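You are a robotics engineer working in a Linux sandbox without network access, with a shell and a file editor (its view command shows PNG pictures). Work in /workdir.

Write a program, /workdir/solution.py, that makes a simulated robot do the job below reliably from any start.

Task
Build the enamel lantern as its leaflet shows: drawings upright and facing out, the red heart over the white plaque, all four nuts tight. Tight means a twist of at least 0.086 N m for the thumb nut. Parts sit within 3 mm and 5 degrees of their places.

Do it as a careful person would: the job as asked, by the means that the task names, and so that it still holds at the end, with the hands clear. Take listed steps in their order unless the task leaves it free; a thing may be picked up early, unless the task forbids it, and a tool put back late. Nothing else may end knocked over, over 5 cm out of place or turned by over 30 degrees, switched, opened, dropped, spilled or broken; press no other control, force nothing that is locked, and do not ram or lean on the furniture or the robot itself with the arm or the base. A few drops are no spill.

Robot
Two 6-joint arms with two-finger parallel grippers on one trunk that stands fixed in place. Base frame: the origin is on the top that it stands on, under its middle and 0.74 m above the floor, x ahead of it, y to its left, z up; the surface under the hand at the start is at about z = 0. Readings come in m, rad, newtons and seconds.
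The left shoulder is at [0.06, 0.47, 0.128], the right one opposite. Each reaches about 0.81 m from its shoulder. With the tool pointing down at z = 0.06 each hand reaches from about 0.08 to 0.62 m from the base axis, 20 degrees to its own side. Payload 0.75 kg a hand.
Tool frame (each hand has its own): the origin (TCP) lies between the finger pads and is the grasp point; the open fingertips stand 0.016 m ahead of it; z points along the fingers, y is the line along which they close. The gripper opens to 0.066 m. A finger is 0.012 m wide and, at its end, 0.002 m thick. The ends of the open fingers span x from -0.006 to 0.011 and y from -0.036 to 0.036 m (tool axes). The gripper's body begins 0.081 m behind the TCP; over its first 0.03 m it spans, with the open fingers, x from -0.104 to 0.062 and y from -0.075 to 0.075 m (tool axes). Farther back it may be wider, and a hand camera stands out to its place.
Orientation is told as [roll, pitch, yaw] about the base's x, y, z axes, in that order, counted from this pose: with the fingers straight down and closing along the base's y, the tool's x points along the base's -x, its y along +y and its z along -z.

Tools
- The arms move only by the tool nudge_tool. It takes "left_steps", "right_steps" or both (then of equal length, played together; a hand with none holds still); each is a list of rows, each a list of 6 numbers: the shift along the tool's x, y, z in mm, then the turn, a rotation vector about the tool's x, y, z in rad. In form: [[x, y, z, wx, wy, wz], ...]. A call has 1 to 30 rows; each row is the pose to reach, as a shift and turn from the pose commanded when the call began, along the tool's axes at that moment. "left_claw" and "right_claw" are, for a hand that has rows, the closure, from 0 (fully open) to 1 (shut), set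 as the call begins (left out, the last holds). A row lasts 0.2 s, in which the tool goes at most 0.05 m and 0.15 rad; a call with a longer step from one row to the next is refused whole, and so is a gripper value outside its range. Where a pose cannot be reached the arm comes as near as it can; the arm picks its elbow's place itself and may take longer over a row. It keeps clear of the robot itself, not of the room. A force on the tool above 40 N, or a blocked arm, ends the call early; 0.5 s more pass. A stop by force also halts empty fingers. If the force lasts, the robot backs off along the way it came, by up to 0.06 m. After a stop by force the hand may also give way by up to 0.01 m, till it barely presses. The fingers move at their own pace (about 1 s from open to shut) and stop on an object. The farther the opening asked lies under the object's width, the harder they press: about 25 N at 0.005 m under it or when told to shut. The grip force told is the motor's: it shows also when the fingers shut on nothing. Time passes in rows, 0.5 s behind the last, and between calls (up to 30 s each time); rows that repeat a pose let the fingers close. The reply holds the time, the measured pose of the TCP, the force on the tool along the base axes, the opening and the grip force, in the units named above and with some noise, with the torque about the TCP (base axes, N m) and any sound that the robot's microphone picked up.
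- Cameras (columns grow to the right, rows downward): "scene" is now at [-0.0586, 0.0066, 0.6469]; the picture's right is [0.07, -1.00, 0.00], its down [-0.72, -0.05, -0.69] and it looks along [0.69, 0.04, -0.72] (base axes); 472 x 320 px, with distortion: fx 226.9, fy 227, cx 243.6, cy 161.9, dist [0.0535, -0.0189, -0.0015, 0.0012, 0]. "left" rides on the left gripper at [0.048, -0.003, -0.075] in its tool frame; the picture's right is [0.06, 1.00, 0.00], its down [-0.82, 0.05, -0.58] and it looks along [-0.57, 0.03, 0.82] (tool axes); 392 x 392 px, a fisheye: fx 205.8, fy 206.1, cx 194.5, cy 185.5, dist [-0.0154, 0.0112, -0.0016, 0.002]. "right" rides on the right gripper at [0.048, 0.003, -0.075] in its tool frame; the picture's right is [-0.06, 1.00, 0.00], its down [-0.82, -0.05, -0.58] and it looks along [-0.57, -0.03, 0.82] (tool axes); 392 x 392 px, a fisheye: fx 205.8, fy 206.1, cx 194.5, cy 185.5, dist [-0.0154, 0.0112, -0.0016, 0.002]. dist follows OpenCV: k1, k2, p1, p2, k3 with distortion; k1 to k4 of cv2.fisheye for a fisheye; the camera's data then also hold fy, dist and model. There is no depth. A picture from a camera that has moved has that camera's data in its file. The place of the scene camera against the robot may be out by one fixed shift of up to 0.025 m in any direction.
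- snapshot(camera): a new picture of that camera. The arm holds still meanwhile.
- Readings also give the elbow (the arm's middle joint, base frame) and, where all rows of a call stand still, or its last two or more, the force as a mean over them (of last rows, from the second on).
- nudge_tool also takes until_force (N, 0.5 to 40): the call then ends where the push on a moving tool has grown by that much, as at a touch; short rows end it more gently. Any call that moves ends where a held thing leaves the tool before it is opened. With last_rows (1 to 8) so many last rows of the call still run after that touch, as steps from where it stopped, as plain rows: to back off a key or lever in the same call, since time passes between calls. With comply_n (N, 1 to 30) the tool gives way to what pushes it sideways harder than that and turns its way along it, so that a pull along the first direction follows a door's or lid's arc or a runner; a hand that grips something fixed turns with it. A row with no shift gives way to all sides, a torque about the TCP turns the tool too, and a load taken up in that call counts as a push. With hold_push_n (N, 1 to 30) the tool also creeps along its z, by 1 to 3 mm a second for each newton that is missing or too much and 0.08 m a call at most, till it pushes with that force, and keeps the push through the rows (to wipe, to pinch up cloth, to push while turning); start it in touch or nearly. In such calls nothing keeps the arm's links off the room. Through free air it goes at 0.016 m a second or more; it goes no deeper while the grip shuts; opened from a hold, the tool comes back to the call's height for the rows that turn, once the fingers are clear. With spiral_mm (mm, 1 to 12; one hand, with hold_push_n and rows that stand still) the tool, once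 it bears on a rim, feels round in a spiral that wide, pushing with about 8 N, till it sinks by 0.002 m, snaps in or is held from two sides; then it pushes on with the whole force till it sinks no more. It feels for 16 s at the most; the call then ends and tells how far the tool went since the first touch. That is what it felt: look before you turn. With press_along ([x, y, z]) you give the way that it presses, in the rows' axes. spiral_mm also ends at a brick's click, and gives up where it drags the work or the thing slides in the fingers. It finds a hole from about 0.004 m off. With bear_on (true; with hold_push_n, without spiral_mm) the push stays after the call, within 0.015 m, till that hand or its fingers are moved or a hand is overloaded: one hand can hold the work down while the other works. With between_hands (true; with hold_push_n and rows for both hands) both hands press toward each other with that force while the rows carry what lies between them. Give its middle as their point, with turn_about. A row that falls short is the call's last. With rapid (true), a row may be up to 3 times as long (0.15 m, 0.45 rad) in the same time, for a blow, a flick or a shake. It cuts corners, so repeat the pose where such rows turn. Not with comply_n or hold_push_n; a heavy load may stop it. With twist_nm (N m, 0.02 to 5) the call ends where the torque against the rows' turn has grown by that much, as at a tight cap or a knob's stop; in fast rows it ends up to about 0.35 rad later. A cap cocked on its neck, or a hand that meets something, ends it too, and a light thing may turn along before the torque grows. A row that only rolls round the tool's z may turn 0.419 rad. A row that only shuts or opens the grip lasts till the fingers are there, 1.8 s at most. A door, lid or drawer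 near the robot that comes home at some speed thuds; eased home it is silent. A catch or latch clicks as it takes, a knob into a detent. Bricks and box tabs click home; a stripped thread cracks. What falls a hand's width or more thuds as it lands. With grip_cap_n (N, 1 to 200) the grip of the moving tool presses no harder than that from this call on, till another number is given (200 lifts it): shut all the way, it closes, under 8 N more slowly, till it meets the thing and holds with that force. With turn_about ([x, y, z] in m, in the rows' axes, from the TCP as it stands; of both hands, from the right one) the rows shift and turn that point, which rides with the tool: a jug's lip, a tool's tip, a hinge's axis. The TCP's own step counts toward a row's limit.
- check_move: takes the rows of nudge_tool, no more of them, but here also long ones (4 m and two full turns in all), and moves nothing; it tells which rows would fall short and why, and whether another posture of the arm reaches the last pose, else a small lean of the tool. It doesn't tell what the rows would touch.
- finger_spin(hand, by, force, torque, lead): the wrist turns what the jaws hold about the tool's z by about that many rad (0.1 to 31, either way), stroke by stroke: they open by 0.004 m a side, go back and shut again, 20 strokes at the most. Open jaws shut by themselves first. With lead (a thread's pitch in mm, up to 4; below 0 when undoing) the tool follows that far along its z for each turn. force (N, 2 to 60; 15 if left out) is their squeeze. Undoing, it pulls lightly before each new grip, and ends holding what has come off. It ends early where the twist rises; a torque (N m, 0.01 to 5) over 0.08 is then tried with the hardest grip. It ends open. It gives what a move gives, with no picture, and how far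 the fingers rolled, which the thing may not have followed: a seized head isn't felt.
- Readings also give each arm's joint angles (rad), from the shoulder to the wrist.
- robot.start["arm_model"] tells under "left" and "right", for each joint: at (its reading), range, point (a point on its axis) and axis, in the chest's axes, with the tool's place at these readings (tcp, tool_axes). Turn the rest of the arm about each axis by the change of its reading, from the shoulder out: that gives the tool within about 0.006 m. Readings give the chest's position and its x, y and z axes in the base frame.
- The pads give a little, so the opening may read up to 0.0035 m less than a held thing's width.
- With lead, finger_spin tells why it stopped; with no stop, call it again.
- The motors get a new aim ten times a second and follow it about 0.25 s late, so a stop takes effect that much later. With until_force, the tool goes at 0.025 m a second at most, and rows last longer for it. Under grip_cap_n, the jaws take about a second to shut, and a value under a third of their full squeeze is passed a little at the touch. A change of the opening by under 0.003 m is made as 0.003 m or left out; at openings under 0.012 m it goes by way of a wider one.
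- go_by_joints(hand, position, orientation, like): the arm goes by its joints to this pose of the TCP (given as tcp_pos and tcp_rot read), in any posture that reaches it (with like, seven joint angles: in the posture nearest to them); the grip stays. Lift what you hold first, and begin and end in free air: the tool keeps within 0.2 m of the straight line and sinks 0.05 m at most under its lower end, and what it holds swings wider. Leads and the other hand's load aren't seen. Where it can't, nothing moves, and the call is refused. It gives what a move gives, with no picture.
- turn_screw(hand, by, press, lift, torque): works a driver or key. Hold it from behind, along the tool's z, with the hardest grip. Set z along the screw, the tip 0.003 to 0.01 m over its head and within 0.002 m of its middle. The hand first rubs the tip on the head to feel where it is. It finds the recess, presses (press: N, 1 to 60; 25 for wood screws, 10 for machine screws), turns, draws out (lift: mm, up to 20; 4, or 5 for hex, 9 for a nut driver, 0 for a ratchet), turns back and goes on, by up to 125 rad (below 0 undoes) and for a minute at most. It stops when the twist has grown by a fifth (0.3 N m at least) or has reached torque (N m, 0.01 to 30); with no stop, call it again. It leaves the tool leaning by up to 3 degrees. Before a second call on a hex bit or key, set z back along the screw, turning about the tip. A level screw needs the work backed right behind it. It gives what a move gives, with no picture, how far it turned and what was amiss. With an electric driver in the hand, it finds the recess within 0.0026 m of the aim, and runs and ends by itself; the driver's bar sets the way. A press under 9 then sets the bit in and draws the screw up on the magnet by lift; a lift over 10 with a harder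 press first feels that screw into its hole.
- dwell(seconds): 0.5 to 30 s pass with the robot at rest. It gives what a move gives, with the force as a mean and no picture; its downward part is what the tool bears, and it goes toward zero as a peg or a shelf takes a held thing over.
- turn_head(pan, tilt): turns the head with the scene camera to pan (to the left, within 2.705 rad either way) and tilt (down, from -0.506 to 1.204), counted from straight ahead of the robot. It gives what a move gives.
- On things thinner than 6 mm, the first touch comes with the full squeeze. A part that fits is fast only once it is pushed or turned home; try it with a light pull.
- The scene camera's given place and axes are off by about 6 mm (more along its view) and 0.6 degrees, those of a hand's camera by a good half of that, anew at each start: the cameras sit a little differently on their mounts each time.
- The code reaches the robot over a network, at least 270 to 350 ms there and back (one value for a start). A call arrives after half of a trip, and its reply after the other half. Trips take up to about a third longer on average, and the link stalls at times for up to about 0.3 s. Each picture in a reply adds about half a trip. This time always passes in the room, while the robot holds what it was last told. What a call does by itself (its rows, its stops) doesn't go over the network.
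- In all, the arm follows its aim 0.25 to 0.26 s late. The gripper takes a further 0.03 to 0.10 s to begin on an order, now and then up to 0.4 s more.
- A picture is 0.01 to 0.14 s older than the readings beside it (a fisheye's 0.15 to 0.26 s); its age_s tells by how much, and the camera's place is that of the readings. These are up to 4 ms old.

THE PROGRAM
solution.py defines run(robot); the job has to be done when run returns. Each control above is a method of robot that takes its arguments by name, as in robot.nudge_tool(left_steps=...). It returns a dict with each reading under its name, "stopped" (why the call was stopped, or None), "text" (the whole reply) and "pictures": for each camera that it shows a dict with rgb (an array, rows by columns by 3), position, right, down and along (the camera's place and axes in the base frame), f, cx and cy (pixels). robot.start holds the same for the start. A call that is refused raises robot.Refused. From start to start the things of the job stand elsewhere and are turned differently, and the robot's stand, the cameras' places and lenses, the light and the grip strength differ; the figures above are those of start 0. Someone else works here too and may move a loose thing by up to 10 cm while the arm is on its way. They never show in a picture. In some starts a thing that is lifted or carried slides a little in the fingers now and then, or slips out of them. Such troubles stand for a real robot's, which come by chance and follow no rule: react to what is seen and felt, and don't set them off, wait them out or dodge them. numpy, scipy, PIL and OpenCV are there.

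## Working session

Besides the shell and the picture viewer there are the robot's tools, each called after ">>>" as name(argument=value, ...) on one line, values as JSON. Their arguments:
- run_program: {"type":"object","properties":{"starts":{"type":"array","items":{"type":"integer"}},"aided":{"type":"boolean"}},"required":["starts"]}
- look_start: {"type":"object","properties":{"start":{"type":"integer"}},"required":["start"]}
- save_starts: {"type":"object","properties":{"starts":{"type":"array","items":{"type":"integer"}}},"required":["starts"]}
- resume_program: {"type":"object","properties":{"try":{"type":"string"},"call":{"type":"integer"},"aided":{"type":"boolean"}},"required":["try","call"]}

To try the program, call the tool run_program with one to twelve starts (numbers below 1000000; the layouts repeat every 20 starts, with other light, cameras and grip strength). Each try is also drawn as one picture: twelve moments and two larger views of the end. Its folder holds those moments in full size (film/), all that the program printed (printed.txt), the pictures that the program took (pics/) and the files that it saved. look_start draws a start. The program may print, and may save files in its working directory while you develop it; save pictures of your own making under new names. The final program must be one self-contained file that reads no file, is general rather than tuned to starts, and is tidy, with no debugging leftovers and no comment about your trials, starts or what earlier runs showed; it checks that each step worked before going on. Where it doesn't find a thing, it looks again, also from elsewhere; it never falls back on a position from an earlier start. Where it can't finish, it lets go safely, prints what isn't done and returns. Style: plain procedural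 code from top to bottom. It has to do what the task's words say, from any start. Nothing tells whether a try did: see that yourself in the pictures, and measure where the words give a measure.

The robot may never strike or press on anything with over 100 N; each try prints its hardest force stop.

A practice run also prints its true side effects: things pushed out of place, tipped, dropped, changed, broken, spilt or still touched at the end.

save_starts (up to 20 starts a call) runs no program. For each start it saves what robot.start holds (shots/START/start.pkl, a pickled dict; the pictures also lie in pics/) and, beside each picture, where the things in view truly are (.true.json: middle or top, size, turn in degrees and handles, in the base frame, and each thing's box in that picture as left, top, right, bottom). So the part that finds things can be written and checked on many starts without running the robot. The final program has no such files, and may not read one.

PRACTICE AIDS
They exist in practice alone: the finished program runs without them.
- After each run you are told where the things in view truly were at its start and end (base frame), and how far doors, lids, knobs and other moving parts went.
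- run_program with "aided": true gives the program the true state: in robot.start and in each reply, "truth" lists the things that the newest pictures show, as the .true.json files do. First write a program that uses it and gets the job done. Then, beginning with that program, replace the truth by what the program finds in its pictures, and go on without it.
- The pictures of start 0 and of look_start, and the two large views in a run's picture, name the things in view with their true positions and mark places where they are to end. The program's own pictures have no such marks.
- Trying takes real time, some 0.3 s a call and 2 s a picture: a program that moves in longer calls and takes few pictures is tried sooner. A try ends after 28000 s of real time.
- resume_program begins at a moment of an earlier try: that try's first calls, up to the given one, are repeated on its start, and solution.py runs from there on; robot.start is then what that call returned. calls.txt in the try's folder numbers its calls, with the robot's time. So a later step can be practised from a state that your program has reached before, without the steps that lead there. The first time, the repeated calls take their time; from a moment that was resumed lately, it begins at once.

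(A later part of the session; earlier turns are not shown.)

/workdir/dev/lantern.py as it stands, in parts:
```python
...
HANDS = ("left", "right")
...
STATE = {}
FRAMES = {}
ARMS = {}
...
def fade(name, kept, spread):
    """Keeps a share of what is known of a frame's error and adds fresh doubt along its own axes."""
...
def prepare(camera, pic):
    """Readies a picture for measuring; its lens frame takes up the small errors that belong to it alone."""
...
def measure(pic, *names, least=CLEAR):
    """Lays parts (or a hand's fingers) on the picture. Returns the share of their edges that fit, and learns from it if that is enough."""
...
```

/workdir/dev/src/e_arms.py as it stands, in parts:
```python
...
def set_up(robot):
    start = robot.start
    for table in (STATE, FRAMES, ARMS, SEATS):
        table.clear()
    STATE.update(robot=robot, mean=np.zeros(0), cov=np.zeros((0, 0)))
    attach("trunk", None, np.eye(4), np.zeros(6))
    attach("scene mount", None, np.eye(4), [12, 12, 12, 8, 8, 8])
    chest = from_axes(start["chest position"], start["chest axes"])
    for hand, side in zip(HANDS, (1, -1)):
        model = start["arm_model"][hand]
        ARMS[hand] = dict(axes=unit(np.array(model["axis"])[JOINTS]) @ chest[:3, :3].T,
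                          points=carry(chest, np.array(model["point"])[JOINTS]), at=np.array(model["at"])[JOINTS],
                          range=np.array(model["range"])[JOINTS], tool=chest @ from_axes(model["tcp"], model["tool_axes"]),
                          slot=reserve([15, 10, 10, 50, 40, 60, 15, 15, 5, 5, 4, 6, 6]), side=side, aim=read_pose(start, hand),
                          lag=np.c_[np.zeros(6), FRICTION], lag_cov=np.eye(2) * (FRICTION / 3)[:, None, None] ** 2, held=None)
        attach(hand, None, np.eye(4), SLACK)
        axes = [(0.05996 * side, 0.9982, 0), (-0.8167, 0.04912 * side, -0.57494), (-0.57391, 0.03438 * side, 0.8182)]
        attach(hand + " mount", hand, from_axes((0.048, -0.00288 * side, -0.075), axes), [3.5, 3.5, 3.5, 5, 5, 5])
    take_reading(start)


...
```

View /tmp/m9.png

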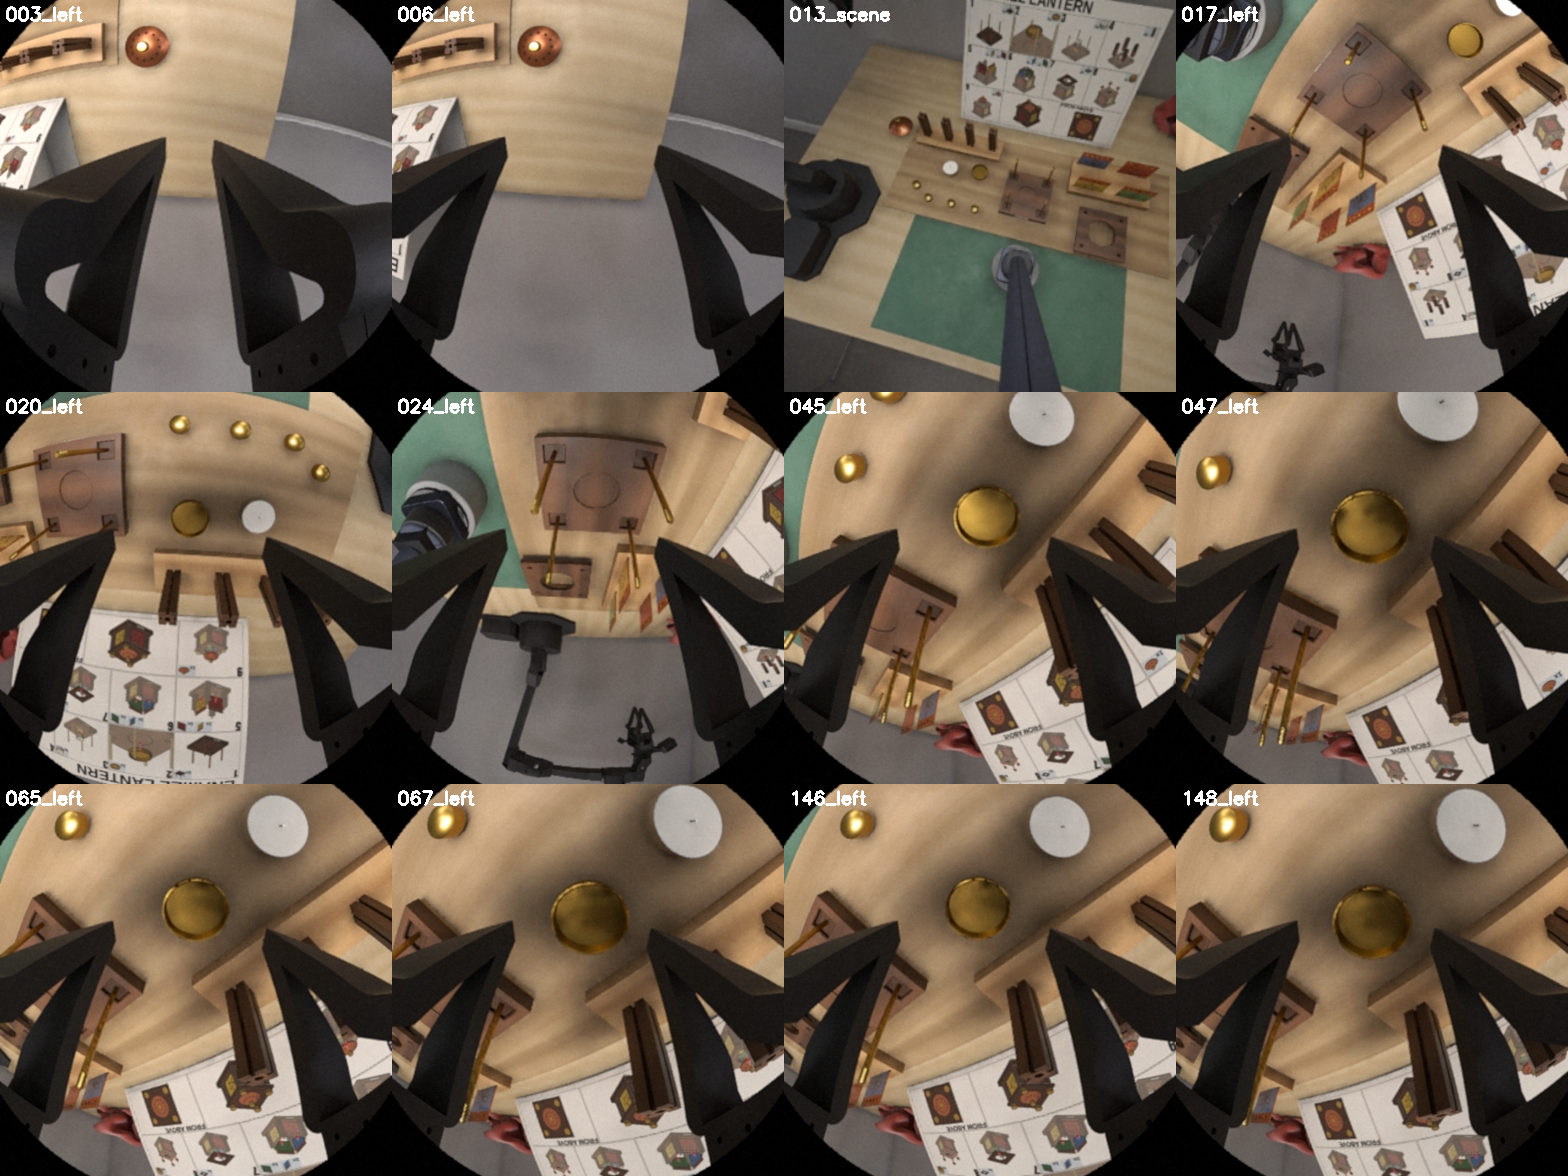

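```bash
cd /workdir && cat > dev/t_mount.py <<'E'
import sys; sys.path.insert(0,'/workdir/dev')
import pickle,json,types,glob,os; from lantern import *
np.set_printoptions(precision=1,suppress=True,linewidth=200)
st=pickle.load(open('shots/4/start.pkl','rb'))
def load(f):
    pic=json.load(open(f[:-3]+'json')); pic['rgb']=cv2.imread(f)[...,::-1].copy(); return pic
def fit(d,hand,spread):
    set_up(types.SimpleNamespace(start=st))
    if spread: fade(hand+' mount',0,spread)
    sc=[]
    for f,op in zip(sorted(glob.glob(d+'/pics/0[01][0-9]_%s.png'%hand))[:3],(0.0659,0.02,0.0659)):
        ARMS[hand]['opening']=op; sc.append(measure(prepare(hand,load(f)),hand))
    return np.round(np.array(sc)*100),STATE['mean'][FRAMES[hand+' mount']['slot']]*1000
ds=sorted(glob.glob('runs/041_start*')+glob.glob('runs/040_start*')+glob.glob('runs/038_start*'))
for d in ds[int(sys.argv[1])::2]:
    for hand in HANDS:
        print(d[5:].ljust(13),hand.ljust(5),*fit(d,hand,None),'| wide',*fit(d,hand,[3.5,3.5,8,5,5,5]),flush=True)
E
export OMP_NUM_THREADS=1 OPENBLAS_NUM_THREADS=1; time (timeout 200 python dev/t_mount.py 0 > /tmp/o0 2>&1 & timeout 200 python dev/t_mount.py 1 > /tmp/o1 2>&1; wait); cat /tmp/o0 /tmp/o1 | sort
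```

```text
038_start21   left  [87. 76. 84.] [ 0.3 -3.5  0.2  1.6  0.8 -7. ] | wide [87. 76. 83.] [ 0.3 -3.5  0.2  1.7  0.8 -7. ]
038_start21   right [88. 84. 94.] [-0.7 -0.   0.2 -4.5 -0.  -2.6] | wide [88. 84. 94.] [-0.7 -0.   0.2 -4.5 -0.  -2.6]
038_start22   left  [90. 76. 96.] [ 1.8 -1.2  5.1 -2.3 -1.2  2.7] | wide [90. 76. 96.] [ 1.8 -1.2  5.1 -2.3 -1.2  2.7]
038_start22   right [90. 79. 91.] [-0.9  0.6  0.7  1.2 -1.5 -3.4] | wide [90. 79. 91.] [-1.   0.6  0.7  1.2 -1.5 -3.4]
038_start23   left  [90. 81. 81.] [ 2.2 -1.5  0.1  0.3  1.6  4.7] | wide [90. 81. 81.] [ 2.2 -1.5  0.1  0.2  1.7  4.7]
038_start23   right [84. 72. 92.] [ 0.6  1.5  6.8  2.8 -3.   3.2] | wide [83. 72. 92.] [ 0.6  1.5  6.8  2.9 -3.1  3.1]
038_start25   left  [94. 92. 95.] [-0.3 -0.  -3.6 -1.   0.6  1.1] | wide [94. 92. 95.] [-0.3 -0.  -3.6 -1.   0.6  1.1]
038_start25   right [90. 85. 93.] [-0.  -0.6 -1.5 -2.3 -0.3  2.2] | wide [90. 84. 93.] [-0.  -0.6 -1.5 -2.2 -0.3  2.3]
038_start26   left  [89. 82. 88.] [ 2.6  1.  -6.8  1.   3.1 -4.4] | wide [89. 83. 88.] [ 2.6  1.1 -6.8  1.1  3.  -4.4]
038_start26   right [87. 75. 93.] [ 0.7  0.1 -0.3 -3.  -2.7 -1.8] | wide [88. 75. 93.] [ 0.7  0.1 -0.3 -3.1 -2.7 -1.8]
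038_start28   left  [95. 83. 92.] [-1.4  2.3 -4.1  0.7  2.7  1.8] | wide [95. 83. 92.] [-1.4  2.4 -4.1  0.8  2.7  1.8]
038_start28   right [91. 64. 81.] [-1.   3.4 -2.1 -1.2 -1.2 -5.1] | wide [91. 64. 82.] [-1.   3.4 -2.1 -1.3 -1.1 -5.1]
038_start29   left  [92. 85. 93.] [-1.8  0.4 -1.   0.1  4.4 -2.1] | wide [92. 85. 94.] [-1.8  0.4 -1.   0.1  4.3 -2.1]
038_start29   right [95. 83. 94.] [-1.6  2.7  0.5 -1.6 -1.7 -2.5] | wide [95. 83. 94.] [-1.6  2.7  0.5 -1.6 -1.7 -2.5]
038_start31   left  [93. 69. 89.] [ 1.6  0.3  7.2  1.5  3.8 -6.8] | wide [93. 68. 88.] [ 1.6  0.3  7.2  1.4  3.9 -6.8]
038_start31   right [87. 90. 90.] [-3.1  0.9  5.1  2.1 -0.8  3.6] | wide [87. 90. 90.] [-3.1  0.9  5.1  2.1 -0.8  3.6]
038_start32   left  [94. 86. 95.] [ 3.6  1.  -1.7 -2.4  4.7  2.6] | wide [94. 86. 95.] [ 3.6  1.  -1.7 -2.4  4.6  2.6]
038_start32   right [95. 72. 94.] [ 0.6 -0.1  1.6 -1.9 -1.8  4.7] | wide [95. 72. 94.] [ 0.6 -0.1  1.6 -1.9 -1.8  4.7]
038_start34   left  [89. 75. 89.] [-0.   0.9  9.5 -2.9 -0.   4.6] | wide [89. 74. 89.] [-0.   0.9  9.5 -2.9 -0.2  4.5]
038_start34   right [89. 88. 88.] [ 1.8 -3.7 -8.2  1.1 -1.  -1.2] | wide [89. 88. 89.] [ 1.8 -3.6 -8.2  1.2 -1.1 -1.2]
038_start38   left  [93. 88. 90.] [-1.9 -1.8  1.   1.1  4.9  2.2] | wide [93. 88. 90.] [-1.9 -1.8  1.   1.1  4.8  2.2]
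038_start38   right [90. 84. 81.] [-0.8 -0.3  3.9 -2.9 -2.9  5.1] | wide [90. 84. 80.] [-0.8 -0.3  3.9 -3.  -2.9  5.1]
038_start40   left  [84. 65. 81.] [-0.9  1.4  5.1 -5.9  3.3 -5.1] | wide [84. 64. 81.] [-0.9  1.4  5.1 -5.9  3.3 -5.1]
038_start40   right [89. 86. 90.] [-1.1 -5.   0.5 -4.1  0.4 -0.7] | wide [90. 86. 90.] [-1.1 -5.   0.5 -4.1  0.4 -0.7]
040_start105  left  [91. 76. 91.] [ 2.1 -1.5  3.8  2.6  2.9 -3.3] | wide [91. 76. 91.] [ 2.1 -1.5  3.8  2.6  2.9 -3.3]
040_start105  right [90. 71. 88.] [ 2.8  1.9  0.4 -3.5  3.   2. ] | wide [89. 71. 88.] [ 2.8  1.9  0.4 -3.5  2.9  2. ]
040_start109  left  [88. 73. 90.] [ 1.8  2.8 -2.1  1.   1.9 -1.2] | wide [88. 74. 91.] [ 1.8  2.8 -2.2  1.   1.9 -1.2]
040_start109  right [92. 79. 85.] [ 0.3  2.5  1.8 -3.6 -0.7 -3.3] | wide [92. 80. 85.] [ 0.3  2.5  1.8 -3.6 -0.7 -3.3]
040_start112  left  [90. 89. 89.] [-1.2 -0.1 -1.1 -1.   6.7  2.6] | wide [90. 89. 89.] [-1.2 -0.1 -1.1 -1.   6.7  2.6]
040_start112  right [84. 75. 92.] [-0.3  3.4  0.  -3.  -1.3 -4.9] | wide [84. 75. 92.] [-0.3  3.4  0.  -3.  -1.4 -4.9]
040_start113  left  [93. 90. 85.] [ 3.9 -0.1 -1.9 -3.   5.4  4.9] | wide [93. 90. 85.] [ 3.9 -0.1 -1.9 -3.1  5.4  4.8]
040_start113  right [84. 81. 92.] [ 2.3  0.7 -6.  -3.  -1.5 -3.2] | wide [84. 82. 91.] [ 2.3  0.7 -6.  -2.9 -1.5 -3.3]
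040_start115  left  [91. 66. 93.] [ 2.2  1.5 -3.8 -1.5  3.9  3.7] | wide [92. 65. 93.] [ 2.2  1.6 -3.8 -1.5  3.9  3.7]
040_start115  right [89. 77. 88.] [ 0.7  2.7  0.6 -1.7 -0.3 -0.9] | wide [89. 77. 88.] [ 0.7  2.7  0.6 -1.6 -0.3 -0.9]
040_start116  left  [83. 78. 90.] [-3.1 -1.9 -0.6 -4.2 -0.7 -3.7] | wide [83. 77. 90.] [-3.1 -1.9 -0.5 -4.2 -0.7 -3.7]
040_start116  right [91. 80. 94.] [-1.6  0.4  1.4  3.3  1.9 -2.9] | wide [91. 80. 94.] [-1.6  0.4  1.4  3.3  2.  -2.9]
040_start117  left  [83. 84. 88.] [-1.7 -1.3 -7.4 -0.9  6.1  4. ] | wide [82. 83. 89.] [-1.8 -1.3 -7.5 -0.6  6.2  4. ]
040_start117  right [90. 89. 92.] [-1.6  3.   0.6 -2.2 -0.7  5.8] | wide [90. 89. 92.] [-1.6  3.   0.6 -2.3 -0.7  5.8]
040_start119  left  [85. 74. 86.] [ 0.6  0.2  2.1 -0.6  2.7  1.3] | wide [85. 74. 86.] [ 0.6  0.2  2.1 -0.6  2.7  1.3]
040_start119  right [83. 81. 93.] [-0.9  1.7  0.1  1.   4.2  2.1] | wide [82. 80. 94.] [-0.9  1.7  0.1  0.9  4.2  2.1]
040_start124  left  [92. 71. 93.] [ 2.1 -0.   0.3 -2.2  4.5  1.4] | wide [92. 71. 93.] [ 2.1 -0.   0.3 -2.2  4.5  1.4]
040_start124  right [82. 70. 92.] [-1.2  1.9 -4.   1.1 -3.1  0.5] | wide [82. 70. 92.] [-1.2  1.9 -4.   1.1 -3.2  0.5]
040_start127  left  [88. 76. 86.] [ 2.9  3.  -2.9 -5.9  2.4 -2. ] | wide [88. 76. 86.] [ 2.9  3.  -2.9 -5.9  2.3 -2. ]
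040_start127  right [88. 71. 93.] [ 1.4 -0.6 -1.8 -4.  -1.9  1.7] | wide [88. 71. 93.] [ 1.4 -0.6 -1.8 -4.  -1.8  1.7]
040_start130  left  [91. 66. 89.] [-2.3  2.3 -7.3 -2.5  1.5  0.8] | wide [91. 66. 89.] [-2.2  2.3 -7.4 -2.5  1.5  0.9]
040_start130  right [90. 72. 92.] [-3.4 -0.7  0.4 -0.9 -1.9 -1.2] | wide [90. 72. 92.] [-3.4 -0.7  0.4 -0.9 -1.9 -1.2]
040_start142  left  [90. 90. 88.] [-0.9 -1.3 -0.8 -2.5  4.   5.9] | wide [90. 90. 88.] [-0.9 -1.3 -0.8 -2.5  4.1  5.9]
040_start142  right [92. 83. 91.] [-0.1  1.7 -1.1 -3.   2.3 -0.1] | wide [93. 83. 92.] [-0.1  1.7 -1.1 -2.9  2.3 -0.2]
041_start124  left  [92. 71. 93.] [ 2.1 -0.   0.3 -2.2  4.5  1.4] | wide [92. 71. 93.] [ 2.1 -0.   0.3 -2.2  4.5  1.4]
041_start124  right [82. 71. 94.] [-1.1  1.9 -4.   1.1 -3.2  0.5] | wide [82. 72. 94.] [-1.1  1.9 -4.   1.1 -3.2  0.5]
041_start200  left  [91. 86. 84.] [-2.3  1.9  0.3 -4.4  2.1 -1.1] | wide [91. 86. 84.] [-2.3  1.9  0.3 -4.5  2.1 -1.1]
041_start200  right [81. 77. 89.] [ 0.5  1.1 -1.  -3.4 -1.4 -7.3] | wide [81. 78. 89.] [ 0.5  1.1 -1.  -3.4 -1.4 -7.3]
041_start201  left  [86. 83. 93.] [ 1.2  0.9 -5.1 -4.1  1.1 -0.8] | wide [87. 83. 92.] [ 1.2  0.9 -5.1 -4.1  1.1 -0.8]
041_start201  right [85. 83. 89.] [ 1.8  1.9 -5.3 -0.9 -1.  -0.5] | wide [85. 83. 89.] [ 1.8  2.  -5.3 -0.9 -0.9 -0.5]
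041_start203  left  [93. 81. 91.] [ 0.4 -1.1 -6.1 -3.6  2.9  2.4] | wide [93. 81. 92.] [ 0.4 -1.1 -6.2 -3.6  3.   2.3]
041_start203  right [94. 87. 93.] [ 3.6  0.4 -3.  -0.4  1.5 -2.8] | wide [94. 87. 92.] [ 3.6  0.4 -3.  -0.3  1.5 -2.8]
041_start204  left  [92. 79. 95.] [ 3.6 -0.8 -3.7 -3.3  3.4 -4.9] | wide [91. 79. 95.] [ 3.6 -0.8 -3.7 -3.3  3.4 -4.9]
041_start204  right [90. 85. 93.] [-2.1  0.7  3.4  0.3 -0.2  2.4] | wide [90. 85. 93.] [-2.1  0.7  3.4  0.3 -0.2  2.4]
041_start206  left  [87. 90. 93.] [ 3.8 -2.  -7.8  0.3  3.3  5.8] | wide [88. 90. 94.] [ 3.8 -2.  -7.8  0.3  3.2  5.9]
041_start206  right [84. 85. 94.] [-0.5 -2.7  1.5 -0.1 -1.   1.4] | wide [84. 85. 93.] [-0.5 -2.7  1.5 -0.3 -0.9  1.5]
041_start207  left  [85. 86. 91.] [ 0.3 -3.  -3.3 -6.7  3.3  2.1] | wide [86. 85. 91.] [ 0.3 -3.  -3.3 -6.7  3.3  2.1]
041_start207  right [89. 87. 70.] [-0.9  1.5  7.8 -3.1 -2.2  2.9] | wide [89. 87. 69.] [-0.9  1.4  7.9 -3.1 -2.3  2.9]
041_start208  left  [90. 89. 96.] [-1.1 -1.4  4.   0.6  5.   1.3] | wide [90. 88. 96.] [-1.1 -1.4  4.   0.6  5.   1.3]
041_start208  right [91. 71. 92.] [ 2.6 -0.8 -1.9  0.3  4.5  0.5] | wide [90. 71. 92.] [ 2.6 -0.8 -1.9  0.3  4.5  0.4]
041_start209  left  [49. 17. 48.] [-1.4  2.4  1.7 -0.6  1.   0.9] | wide [89. 84. 91.] [ 2.  -0.8 14.3 -3.9  5.3  1.8]
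041_start209  right [94. 72. 92.] [-0.   0.9 -6.3 -1.9  0.3  1.4] | wide [94. 72. 92.] [-0.   0.9 -6.3 -2.   0.3  1.4]
041_start211  left  [94. 87. 94.] [-1.  -3.6  0.9  0.8  2.8  0.3] | wide [94. 86. 94.] [-1.  -3.6  0.9  0.8  2.8  0.2]
041_start211  right [86. 81. 91.] [-0.5  2.1  5.8 -3.7  4.1 -0.9] | wide [85. 80. 92.] [-0.5  2.1  5.8 -3.8  4.1 -0.9]
041_start214  left  [93. 81. 96.] [ 1.8 -0.5 -0.3  1.7 -1.4 -5.1] | wide [93. 81. 96.] [ 1.8 -0.5 -0.3  1.7 -1.4 -5. ]
041_start214  right [89. 88. 86.] [-1.1  1.  -4.5 -2.6 -0.1  1.6] | wide [89. 88. 86.] [-1.1  1.  -4.5 -2.5 -0.1  1.6]
041_start218  left  [95. 87. 95.] [ 1.7  4.1  1.2 -1.4  3.8 -1.5] | wide [95. 87. 95.] [ 1.7  4.1  1.2 -1.4  3.9 -1.5]
041_start218  right [94. 77. 92.] [-1.7 -4.5 -4.3 -0.8 -2.   1. ] | wide [94. 77. 93.] [-1.7 -4.5 -4.4 -0.8 -2.   1.1]
real	0m7.328s
user	0m12.929s
sys	0m0.876s
```

```bash
cd /workdir && python - <<'E'
p='/workdir/dev/src/e_arms.py'; s=open(p).read()
old='[3.5, 3.5, 3.5, 5, 5, 5]'
assert s.count(old)==1
open(p,'w').write(s.replace(old,'[3.5, 3.5, 8, 5, 5, 5]'))
E
bash dev/final.sh; diff dev/solution_041.py solution.py; cp solution.py dev/solution_042.py
for b in $(ls runs | cut -c1-3 | sort -u | tail -16); do echo "$b n=$(ls -d runs/${b}_* | wc -l) $(for d in runs/${b}_*; do [ -f $d/log.txt ] && echo -n "$(wc -l < $d/calls.txt):$(grep -o 'wall [0-9]*' $d/log.txt | tail -1 | cut -c6-) "; done)"; done; sort /tmp/o0 /tmp/o1 | wc -l
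```

```text
1505 /workdir/solution.py
706c706
<         attach(hand + " mount", hand, from_axes((0.048, -0.00288 * side, -0.075), axes), [3.5, 3.5, 3.5, 5, 5, 5])
---
>         attach(hand + " mount", hand, from_axes((0.048, -0.00288 * side, -0.075), axes), [3.5, 3.5, 8, 5, 5, 5])
026 n=1 469: 
027 n=3 202: 210: 183: 
028 n=1 222: 
029 n=1 292: 
030 n=1 293: 
031 n=1 432: 
032 n=12 780:2626 562:2105 574:2157 629:2217 873:2982 618:2242 582:2173 623:2306 886:2898 588:2130 108:497 641:2237 
033 n=12 1226:6607 1060:4779 1298:5145 1080:5158 1196:5116 1170:5175 879:4115 1270:10006 440:1476 853:4970 1137:4804 1227:5965 
034 n=1 804: 
035 n=12 1133:7386 1018:7389 951:6751 1138:7495 935:6555 1004:7346 989:7186 958:6770 965:7034 1188:7814 1055:7060 852:3857 
036 n=1 716: 
037 n=1 451: 
038 n=12 982:6889 932:6622 308:1303 996:6445 524:2673 1007:6524 997:7157 943:6330 919:6582 891:6198 972:6726 955:6554 
039 n=1 507: 
040 n=12 
041 n=12 
72
```

```bash
cd /workdir && for d in runs/026_* runs/027_* runs/029_* runs/030_* runs/031_* runs/034_* runs/036_* runs/037_* runs/039_* runs/041_start209 runs/041_start204 runs/041_start200; do echo "$d calls=$(wc -l < $d/calls.txt) first=$(find $d -type f -newermt '2000-01-01' -printf '%TH:%TM\n' -o -false | sort | head -1) mt=[$(find $d -type f -printf '%TH:%TM\n' | sort -u | grep -v 00:00 | sed -n '1p;$p' | tr '\n' ' ')] dir=$(stat -c '%w | %y' $d | cut -c12-19,50-58) $(grep -h 'cpu' $d/log.txt 2>/dev/null | tail -1)"; done; grep -h 'cpu' runs/038_*/log.txt | head -5
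```

```text
runs/026_start4 calls=469 first=09:20 mt=[09:20 09:48 ] dir=09:20:3309:48:54. [469 1057s] cpu 69.114568904
runs/027_start2 calls=202 first=09:53 mt=[09:53 10:05 ] dir=09:53:0310:05:25. 
runs/027_start3 calls=210 first=09:53 mt=[09:53 10:05 ] dir=09:53:0310:05:14. 
runs/027_start8 calls=183 first=09:53 mt=[09:53 10:04 ] dir=09:53:0210:04:23. 
runs/029_start8 calls=292 first=10:31 mt=[10:31 10:43 ] dir=10:31:0710:44:50. 
runs/030_start8 calls=293 first=10:45 mt=[10:45 10:57 ] dir=10:45:5110:57:25. 
runs/031_start8 calls=432 first=11:05 mt=[11:05 11:31 ] dir=11:05:1011:31:30. 
runs/034_start5 calls=804 first=18:41 mt=[18:41 19:47 ] dir=18:41:5019:47:41. [804 1944s] cpu 26.767987053000002
runs/036_start19 calls=716 first=00:02 mt=[00:02 23:58 ] dir=22:51:2300:16:34. 
runs/037_start4 calls=451 first=00:30 mt=[00:30 01:02 ] dir=00:30:2001:02:29. [451 1044s] cpu 26.043458238000003
runs/039_start26 calls=507 first=03:48 mt=[03:48 04:27 ] dir=03:48:5204:28:20. [507 1208s] cpu 11.481297193
runs/041_start209 calls=125 first=07:48 mt=[07:48 07:56 ] dir=07:48:3607:57:05. 
runs/041_start204 calls=852 first=07:49 mt=[07:49 09:13 ] dir=07:49:4109:14:31. 
runs/041_start200 calls=1166 first=07:49 mt=[07:49 09:27 ] dir=07:49:4809:28:03. 
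[982 2372s] cpu 207.33684119600002 wall 6889.393913269043
[932 2199s] cpu 190.736197876 wall 6622.25021314621
[308 771s] cpu 57.126278266 wall 1303.834408044815
[996 2358s] cpu 194.775956665 wall 6445.356027126312
[524 1263s] cpu 119.160912867 wall 2673.21116065979
```

```bash
cd /workdir && cat > solution.py <<'E'
import sys, time
sys.path.insert(0, '/workdir/dev')
import solution_042 as S
class TimeUp(BaseException): pass
def run(robot):
    t0, persist, picture = time.time(), S.persist, S.picture
    def timed(step, *a):
        if time.time() - t0 > 38 * 60: raise RuntimeError("practice run stopped for time")
        result = persist(step, *a)
        print("done", a[0][0] if a else "survey", "%.0f min" % ((time.time() - t0) / 60), flush=True)
        return result
    def limited(camera):
        if time.time() - t0 > 47 * 60: raise TimeUp()
        return picture(camera)
    S.persist, S.picture = timed, limited
    try: S.run(robot)
    except TimeUp: print("practice run cut for time")
E
python -c "import ast;ast.parse(open('solution.py').read())" && (setsid nohup sh -c 'sleep 600; cp /workdir/dev/solution_042.py /workdir/solution.py' >/dev/null 2>&1 &)
```

```text
(no output)
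```

>>> run_program(starts=[209], aided=true)

```text
start 209: the program ran to its end; ended at 1305 s after 536 calls; force stops 0; side effects: none; picture: runs/042_start209/film.png
truly, at the start (base frame, m): lantern base middle [0.18, 0.01, 0.057], turned -90.0 degrees; candle cup middle [0.218, 0.141, 0.011], turned -151.0 degrees; tea light middle [0.205, 0.215, 0.015], turned 90.0 degrees; grooved post middle [0.29, 0.125, 0.058], turned -90.0 degrees; grooved post middle [0.29, 0.185, 0.058], turned -90.0 degrees; grooved post middle [0.29, 0.245, 0.058], turned -90.0 degrees; grooved post middle [0.29, 0.305, 0.058], turned -90.0 degrees; red heart panel middle [0.299, -0.23, 0.045], turned -90.0 degrees; yellow star panel middle [0.233, -0.13, 0.045], turned -90.0 degrees; green leaf panel middle [0.233, -0.23, 0.045], turned -90.0 degrees; blue flower panel middle [0.299, -0.13, 0.045], turned -90.0 degrees; top frame middle [0.13, -0.175, 0.019], turned -90.0 degrees; copper dome middle [0.304, 0.395, 0.018], turned 147.0 degrees; thumb nut middle [0.115, 0.125, 0.014], turned 90.0 degrees; thumb nut middle [0.115, 0.185, 0.014], turned 90.0 degrees; thumb nut middle [0.115, 0.245, 0.014], turned 90.0 degrees
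truly, at the end (base frame, m): lantern base middle [0.183, 0.014, 0.057], turned -88.0 degrees; candle cup middle [0.184, 0.014, 0.027], turned -180.0 degrees; tea light middle [0.183, 0.013, 0.032], turned 50.0 degrees; grooved post middle [0.141, 0.054, 0.057], turned -88.0 degrees; grooved post middle [0.144, -0.028, 0.057], turned -88.0 degrees; grooved post middle [0.226, -0.026, 0.056], turned -178.0 degrees; red heart panel middle [0.143, 0.013, 0.059], turned -88.0 degrees; yellow star panel middle [0.185, -0.027, 0.059], turned 2.0 degrees; green leaf panel middle [0.225, 0.016, 0.059], turned 92.0 degrees; blue flower panel middle [0.183, 0.055, 0.059], turned -178.0 degrees; top frame middle [0.184, 0.015, 0.098], turned -88.0 degrees; copper dome middle [0.304, 0.395, 0.018], turned 147.0 degrees; thumb nut middle [0.225, -0.025, 0.11], turned -156.0 degrees; thumb nut middle [0.115, 0.185, 0.014], turned 90.0 degrees; thumb nut middle [0.115, 0.245, 0.014], turned 90.0 degrees; thumb nut middle [0.141, 0.285, 0.014], turned -164.0 degrees
done survey 1 min
done cup 3 min
the light is not where it was
done light 4 min
done post 1 6 min
done post 1 9 min
done post 1 11 min
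done post 1 12 min
done yellow 15 min
done red 18 min
done blue 22 min
done green 25 min
done frame 26 min
done nut 1 39 min
practice run stopped for time
Not done: nut, nut, nut, dome
```

```bash
cd /workdir; cmp solution.py dev/solution_042.py && echo "final file in place" || { cp dev/solution_042.py solution.py; echo restored; }; diff dev/solution_041.py solution.py; grep -nE '^(import|from) ' solution.py; grep -nE 'open\(|truth|pickle|sys\.path|imread|imwrite' solution.py; python -c "import ast;ast.parse(open('solution.py').read());print('parses')"; python - <<'E'
import cv2,numpy as np,glob
ims=[]
for f in sorted(glob.glob('/workdir/runs/041_start*/pics')):
    g=sorted(glob.glob(f[:-4]+'film/*.png'))
    im=cv2.imread(g[-1]); h,w=im.shape[:2]
    im=cv2.resize(im,(472,int(472*h/w))); im=cv2.copyMakeBorder(im,0,max(0,320-im.shape[0]),0,0,0)[:320]
    cv2.putText(im,f.split('/')[3],(5,20),0,0.6,(255,255,255),2); ims.append(im)
cv2.imwrite('/tmp/ends.png',np.vstack([np.hstack(ims[i:i+4]) for i in range(0,12,4)]))
E
```

```text
solution.py dev/solution_042.py differ: byte 1, line 1
restored
706c706
<         attach(hand + " mount", hand, from_axes((0.048, -0.00288 * side, -0.075), axes), [3.5, 3.5, 3.5, 5, 5, 5])
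---
>         attach(hand + " mount", hand, from_axes((0.048, -0.00288 * side, -0.075), axes), [3.5, 3.5, 8, 5, 5, 5])
7:from itertools import product
9:import cv2
10:import numpy as np
11:from scipy.linalg import block_diag
12:from scipy.spatial import cKDTree
13:from scipy.spatial.transform import Rotation
parses
```

View /tmp/ends.png

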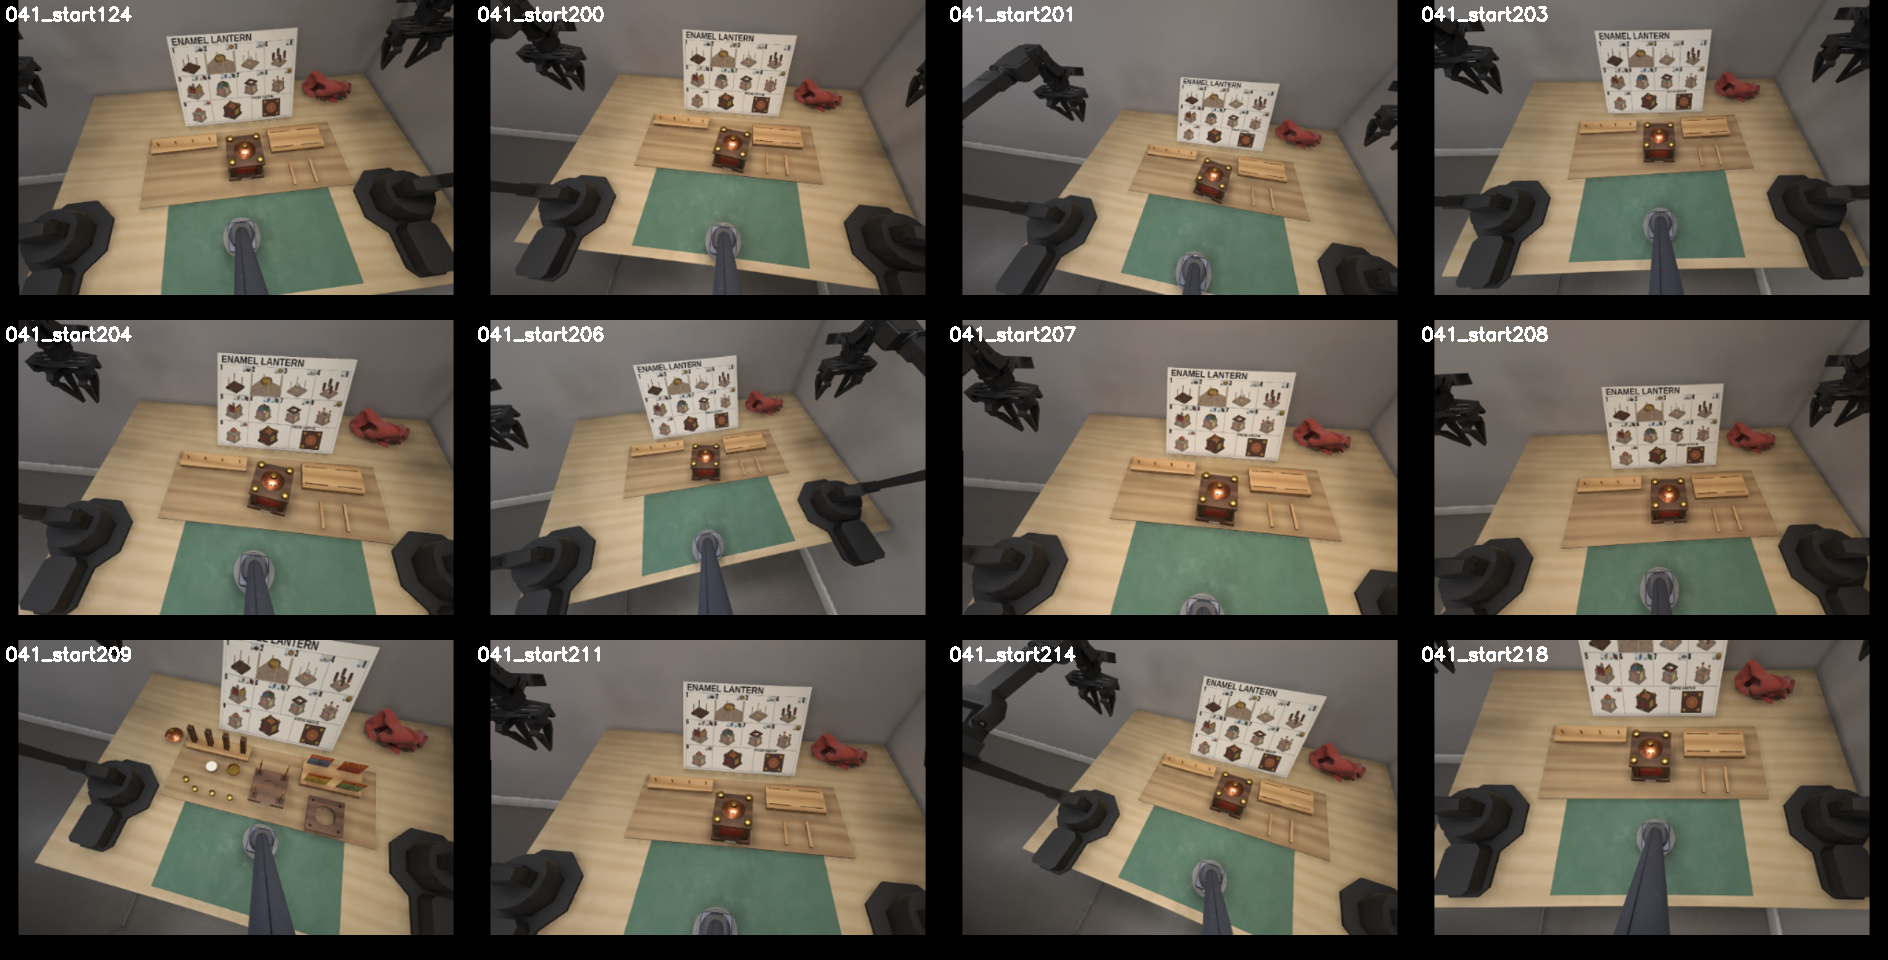

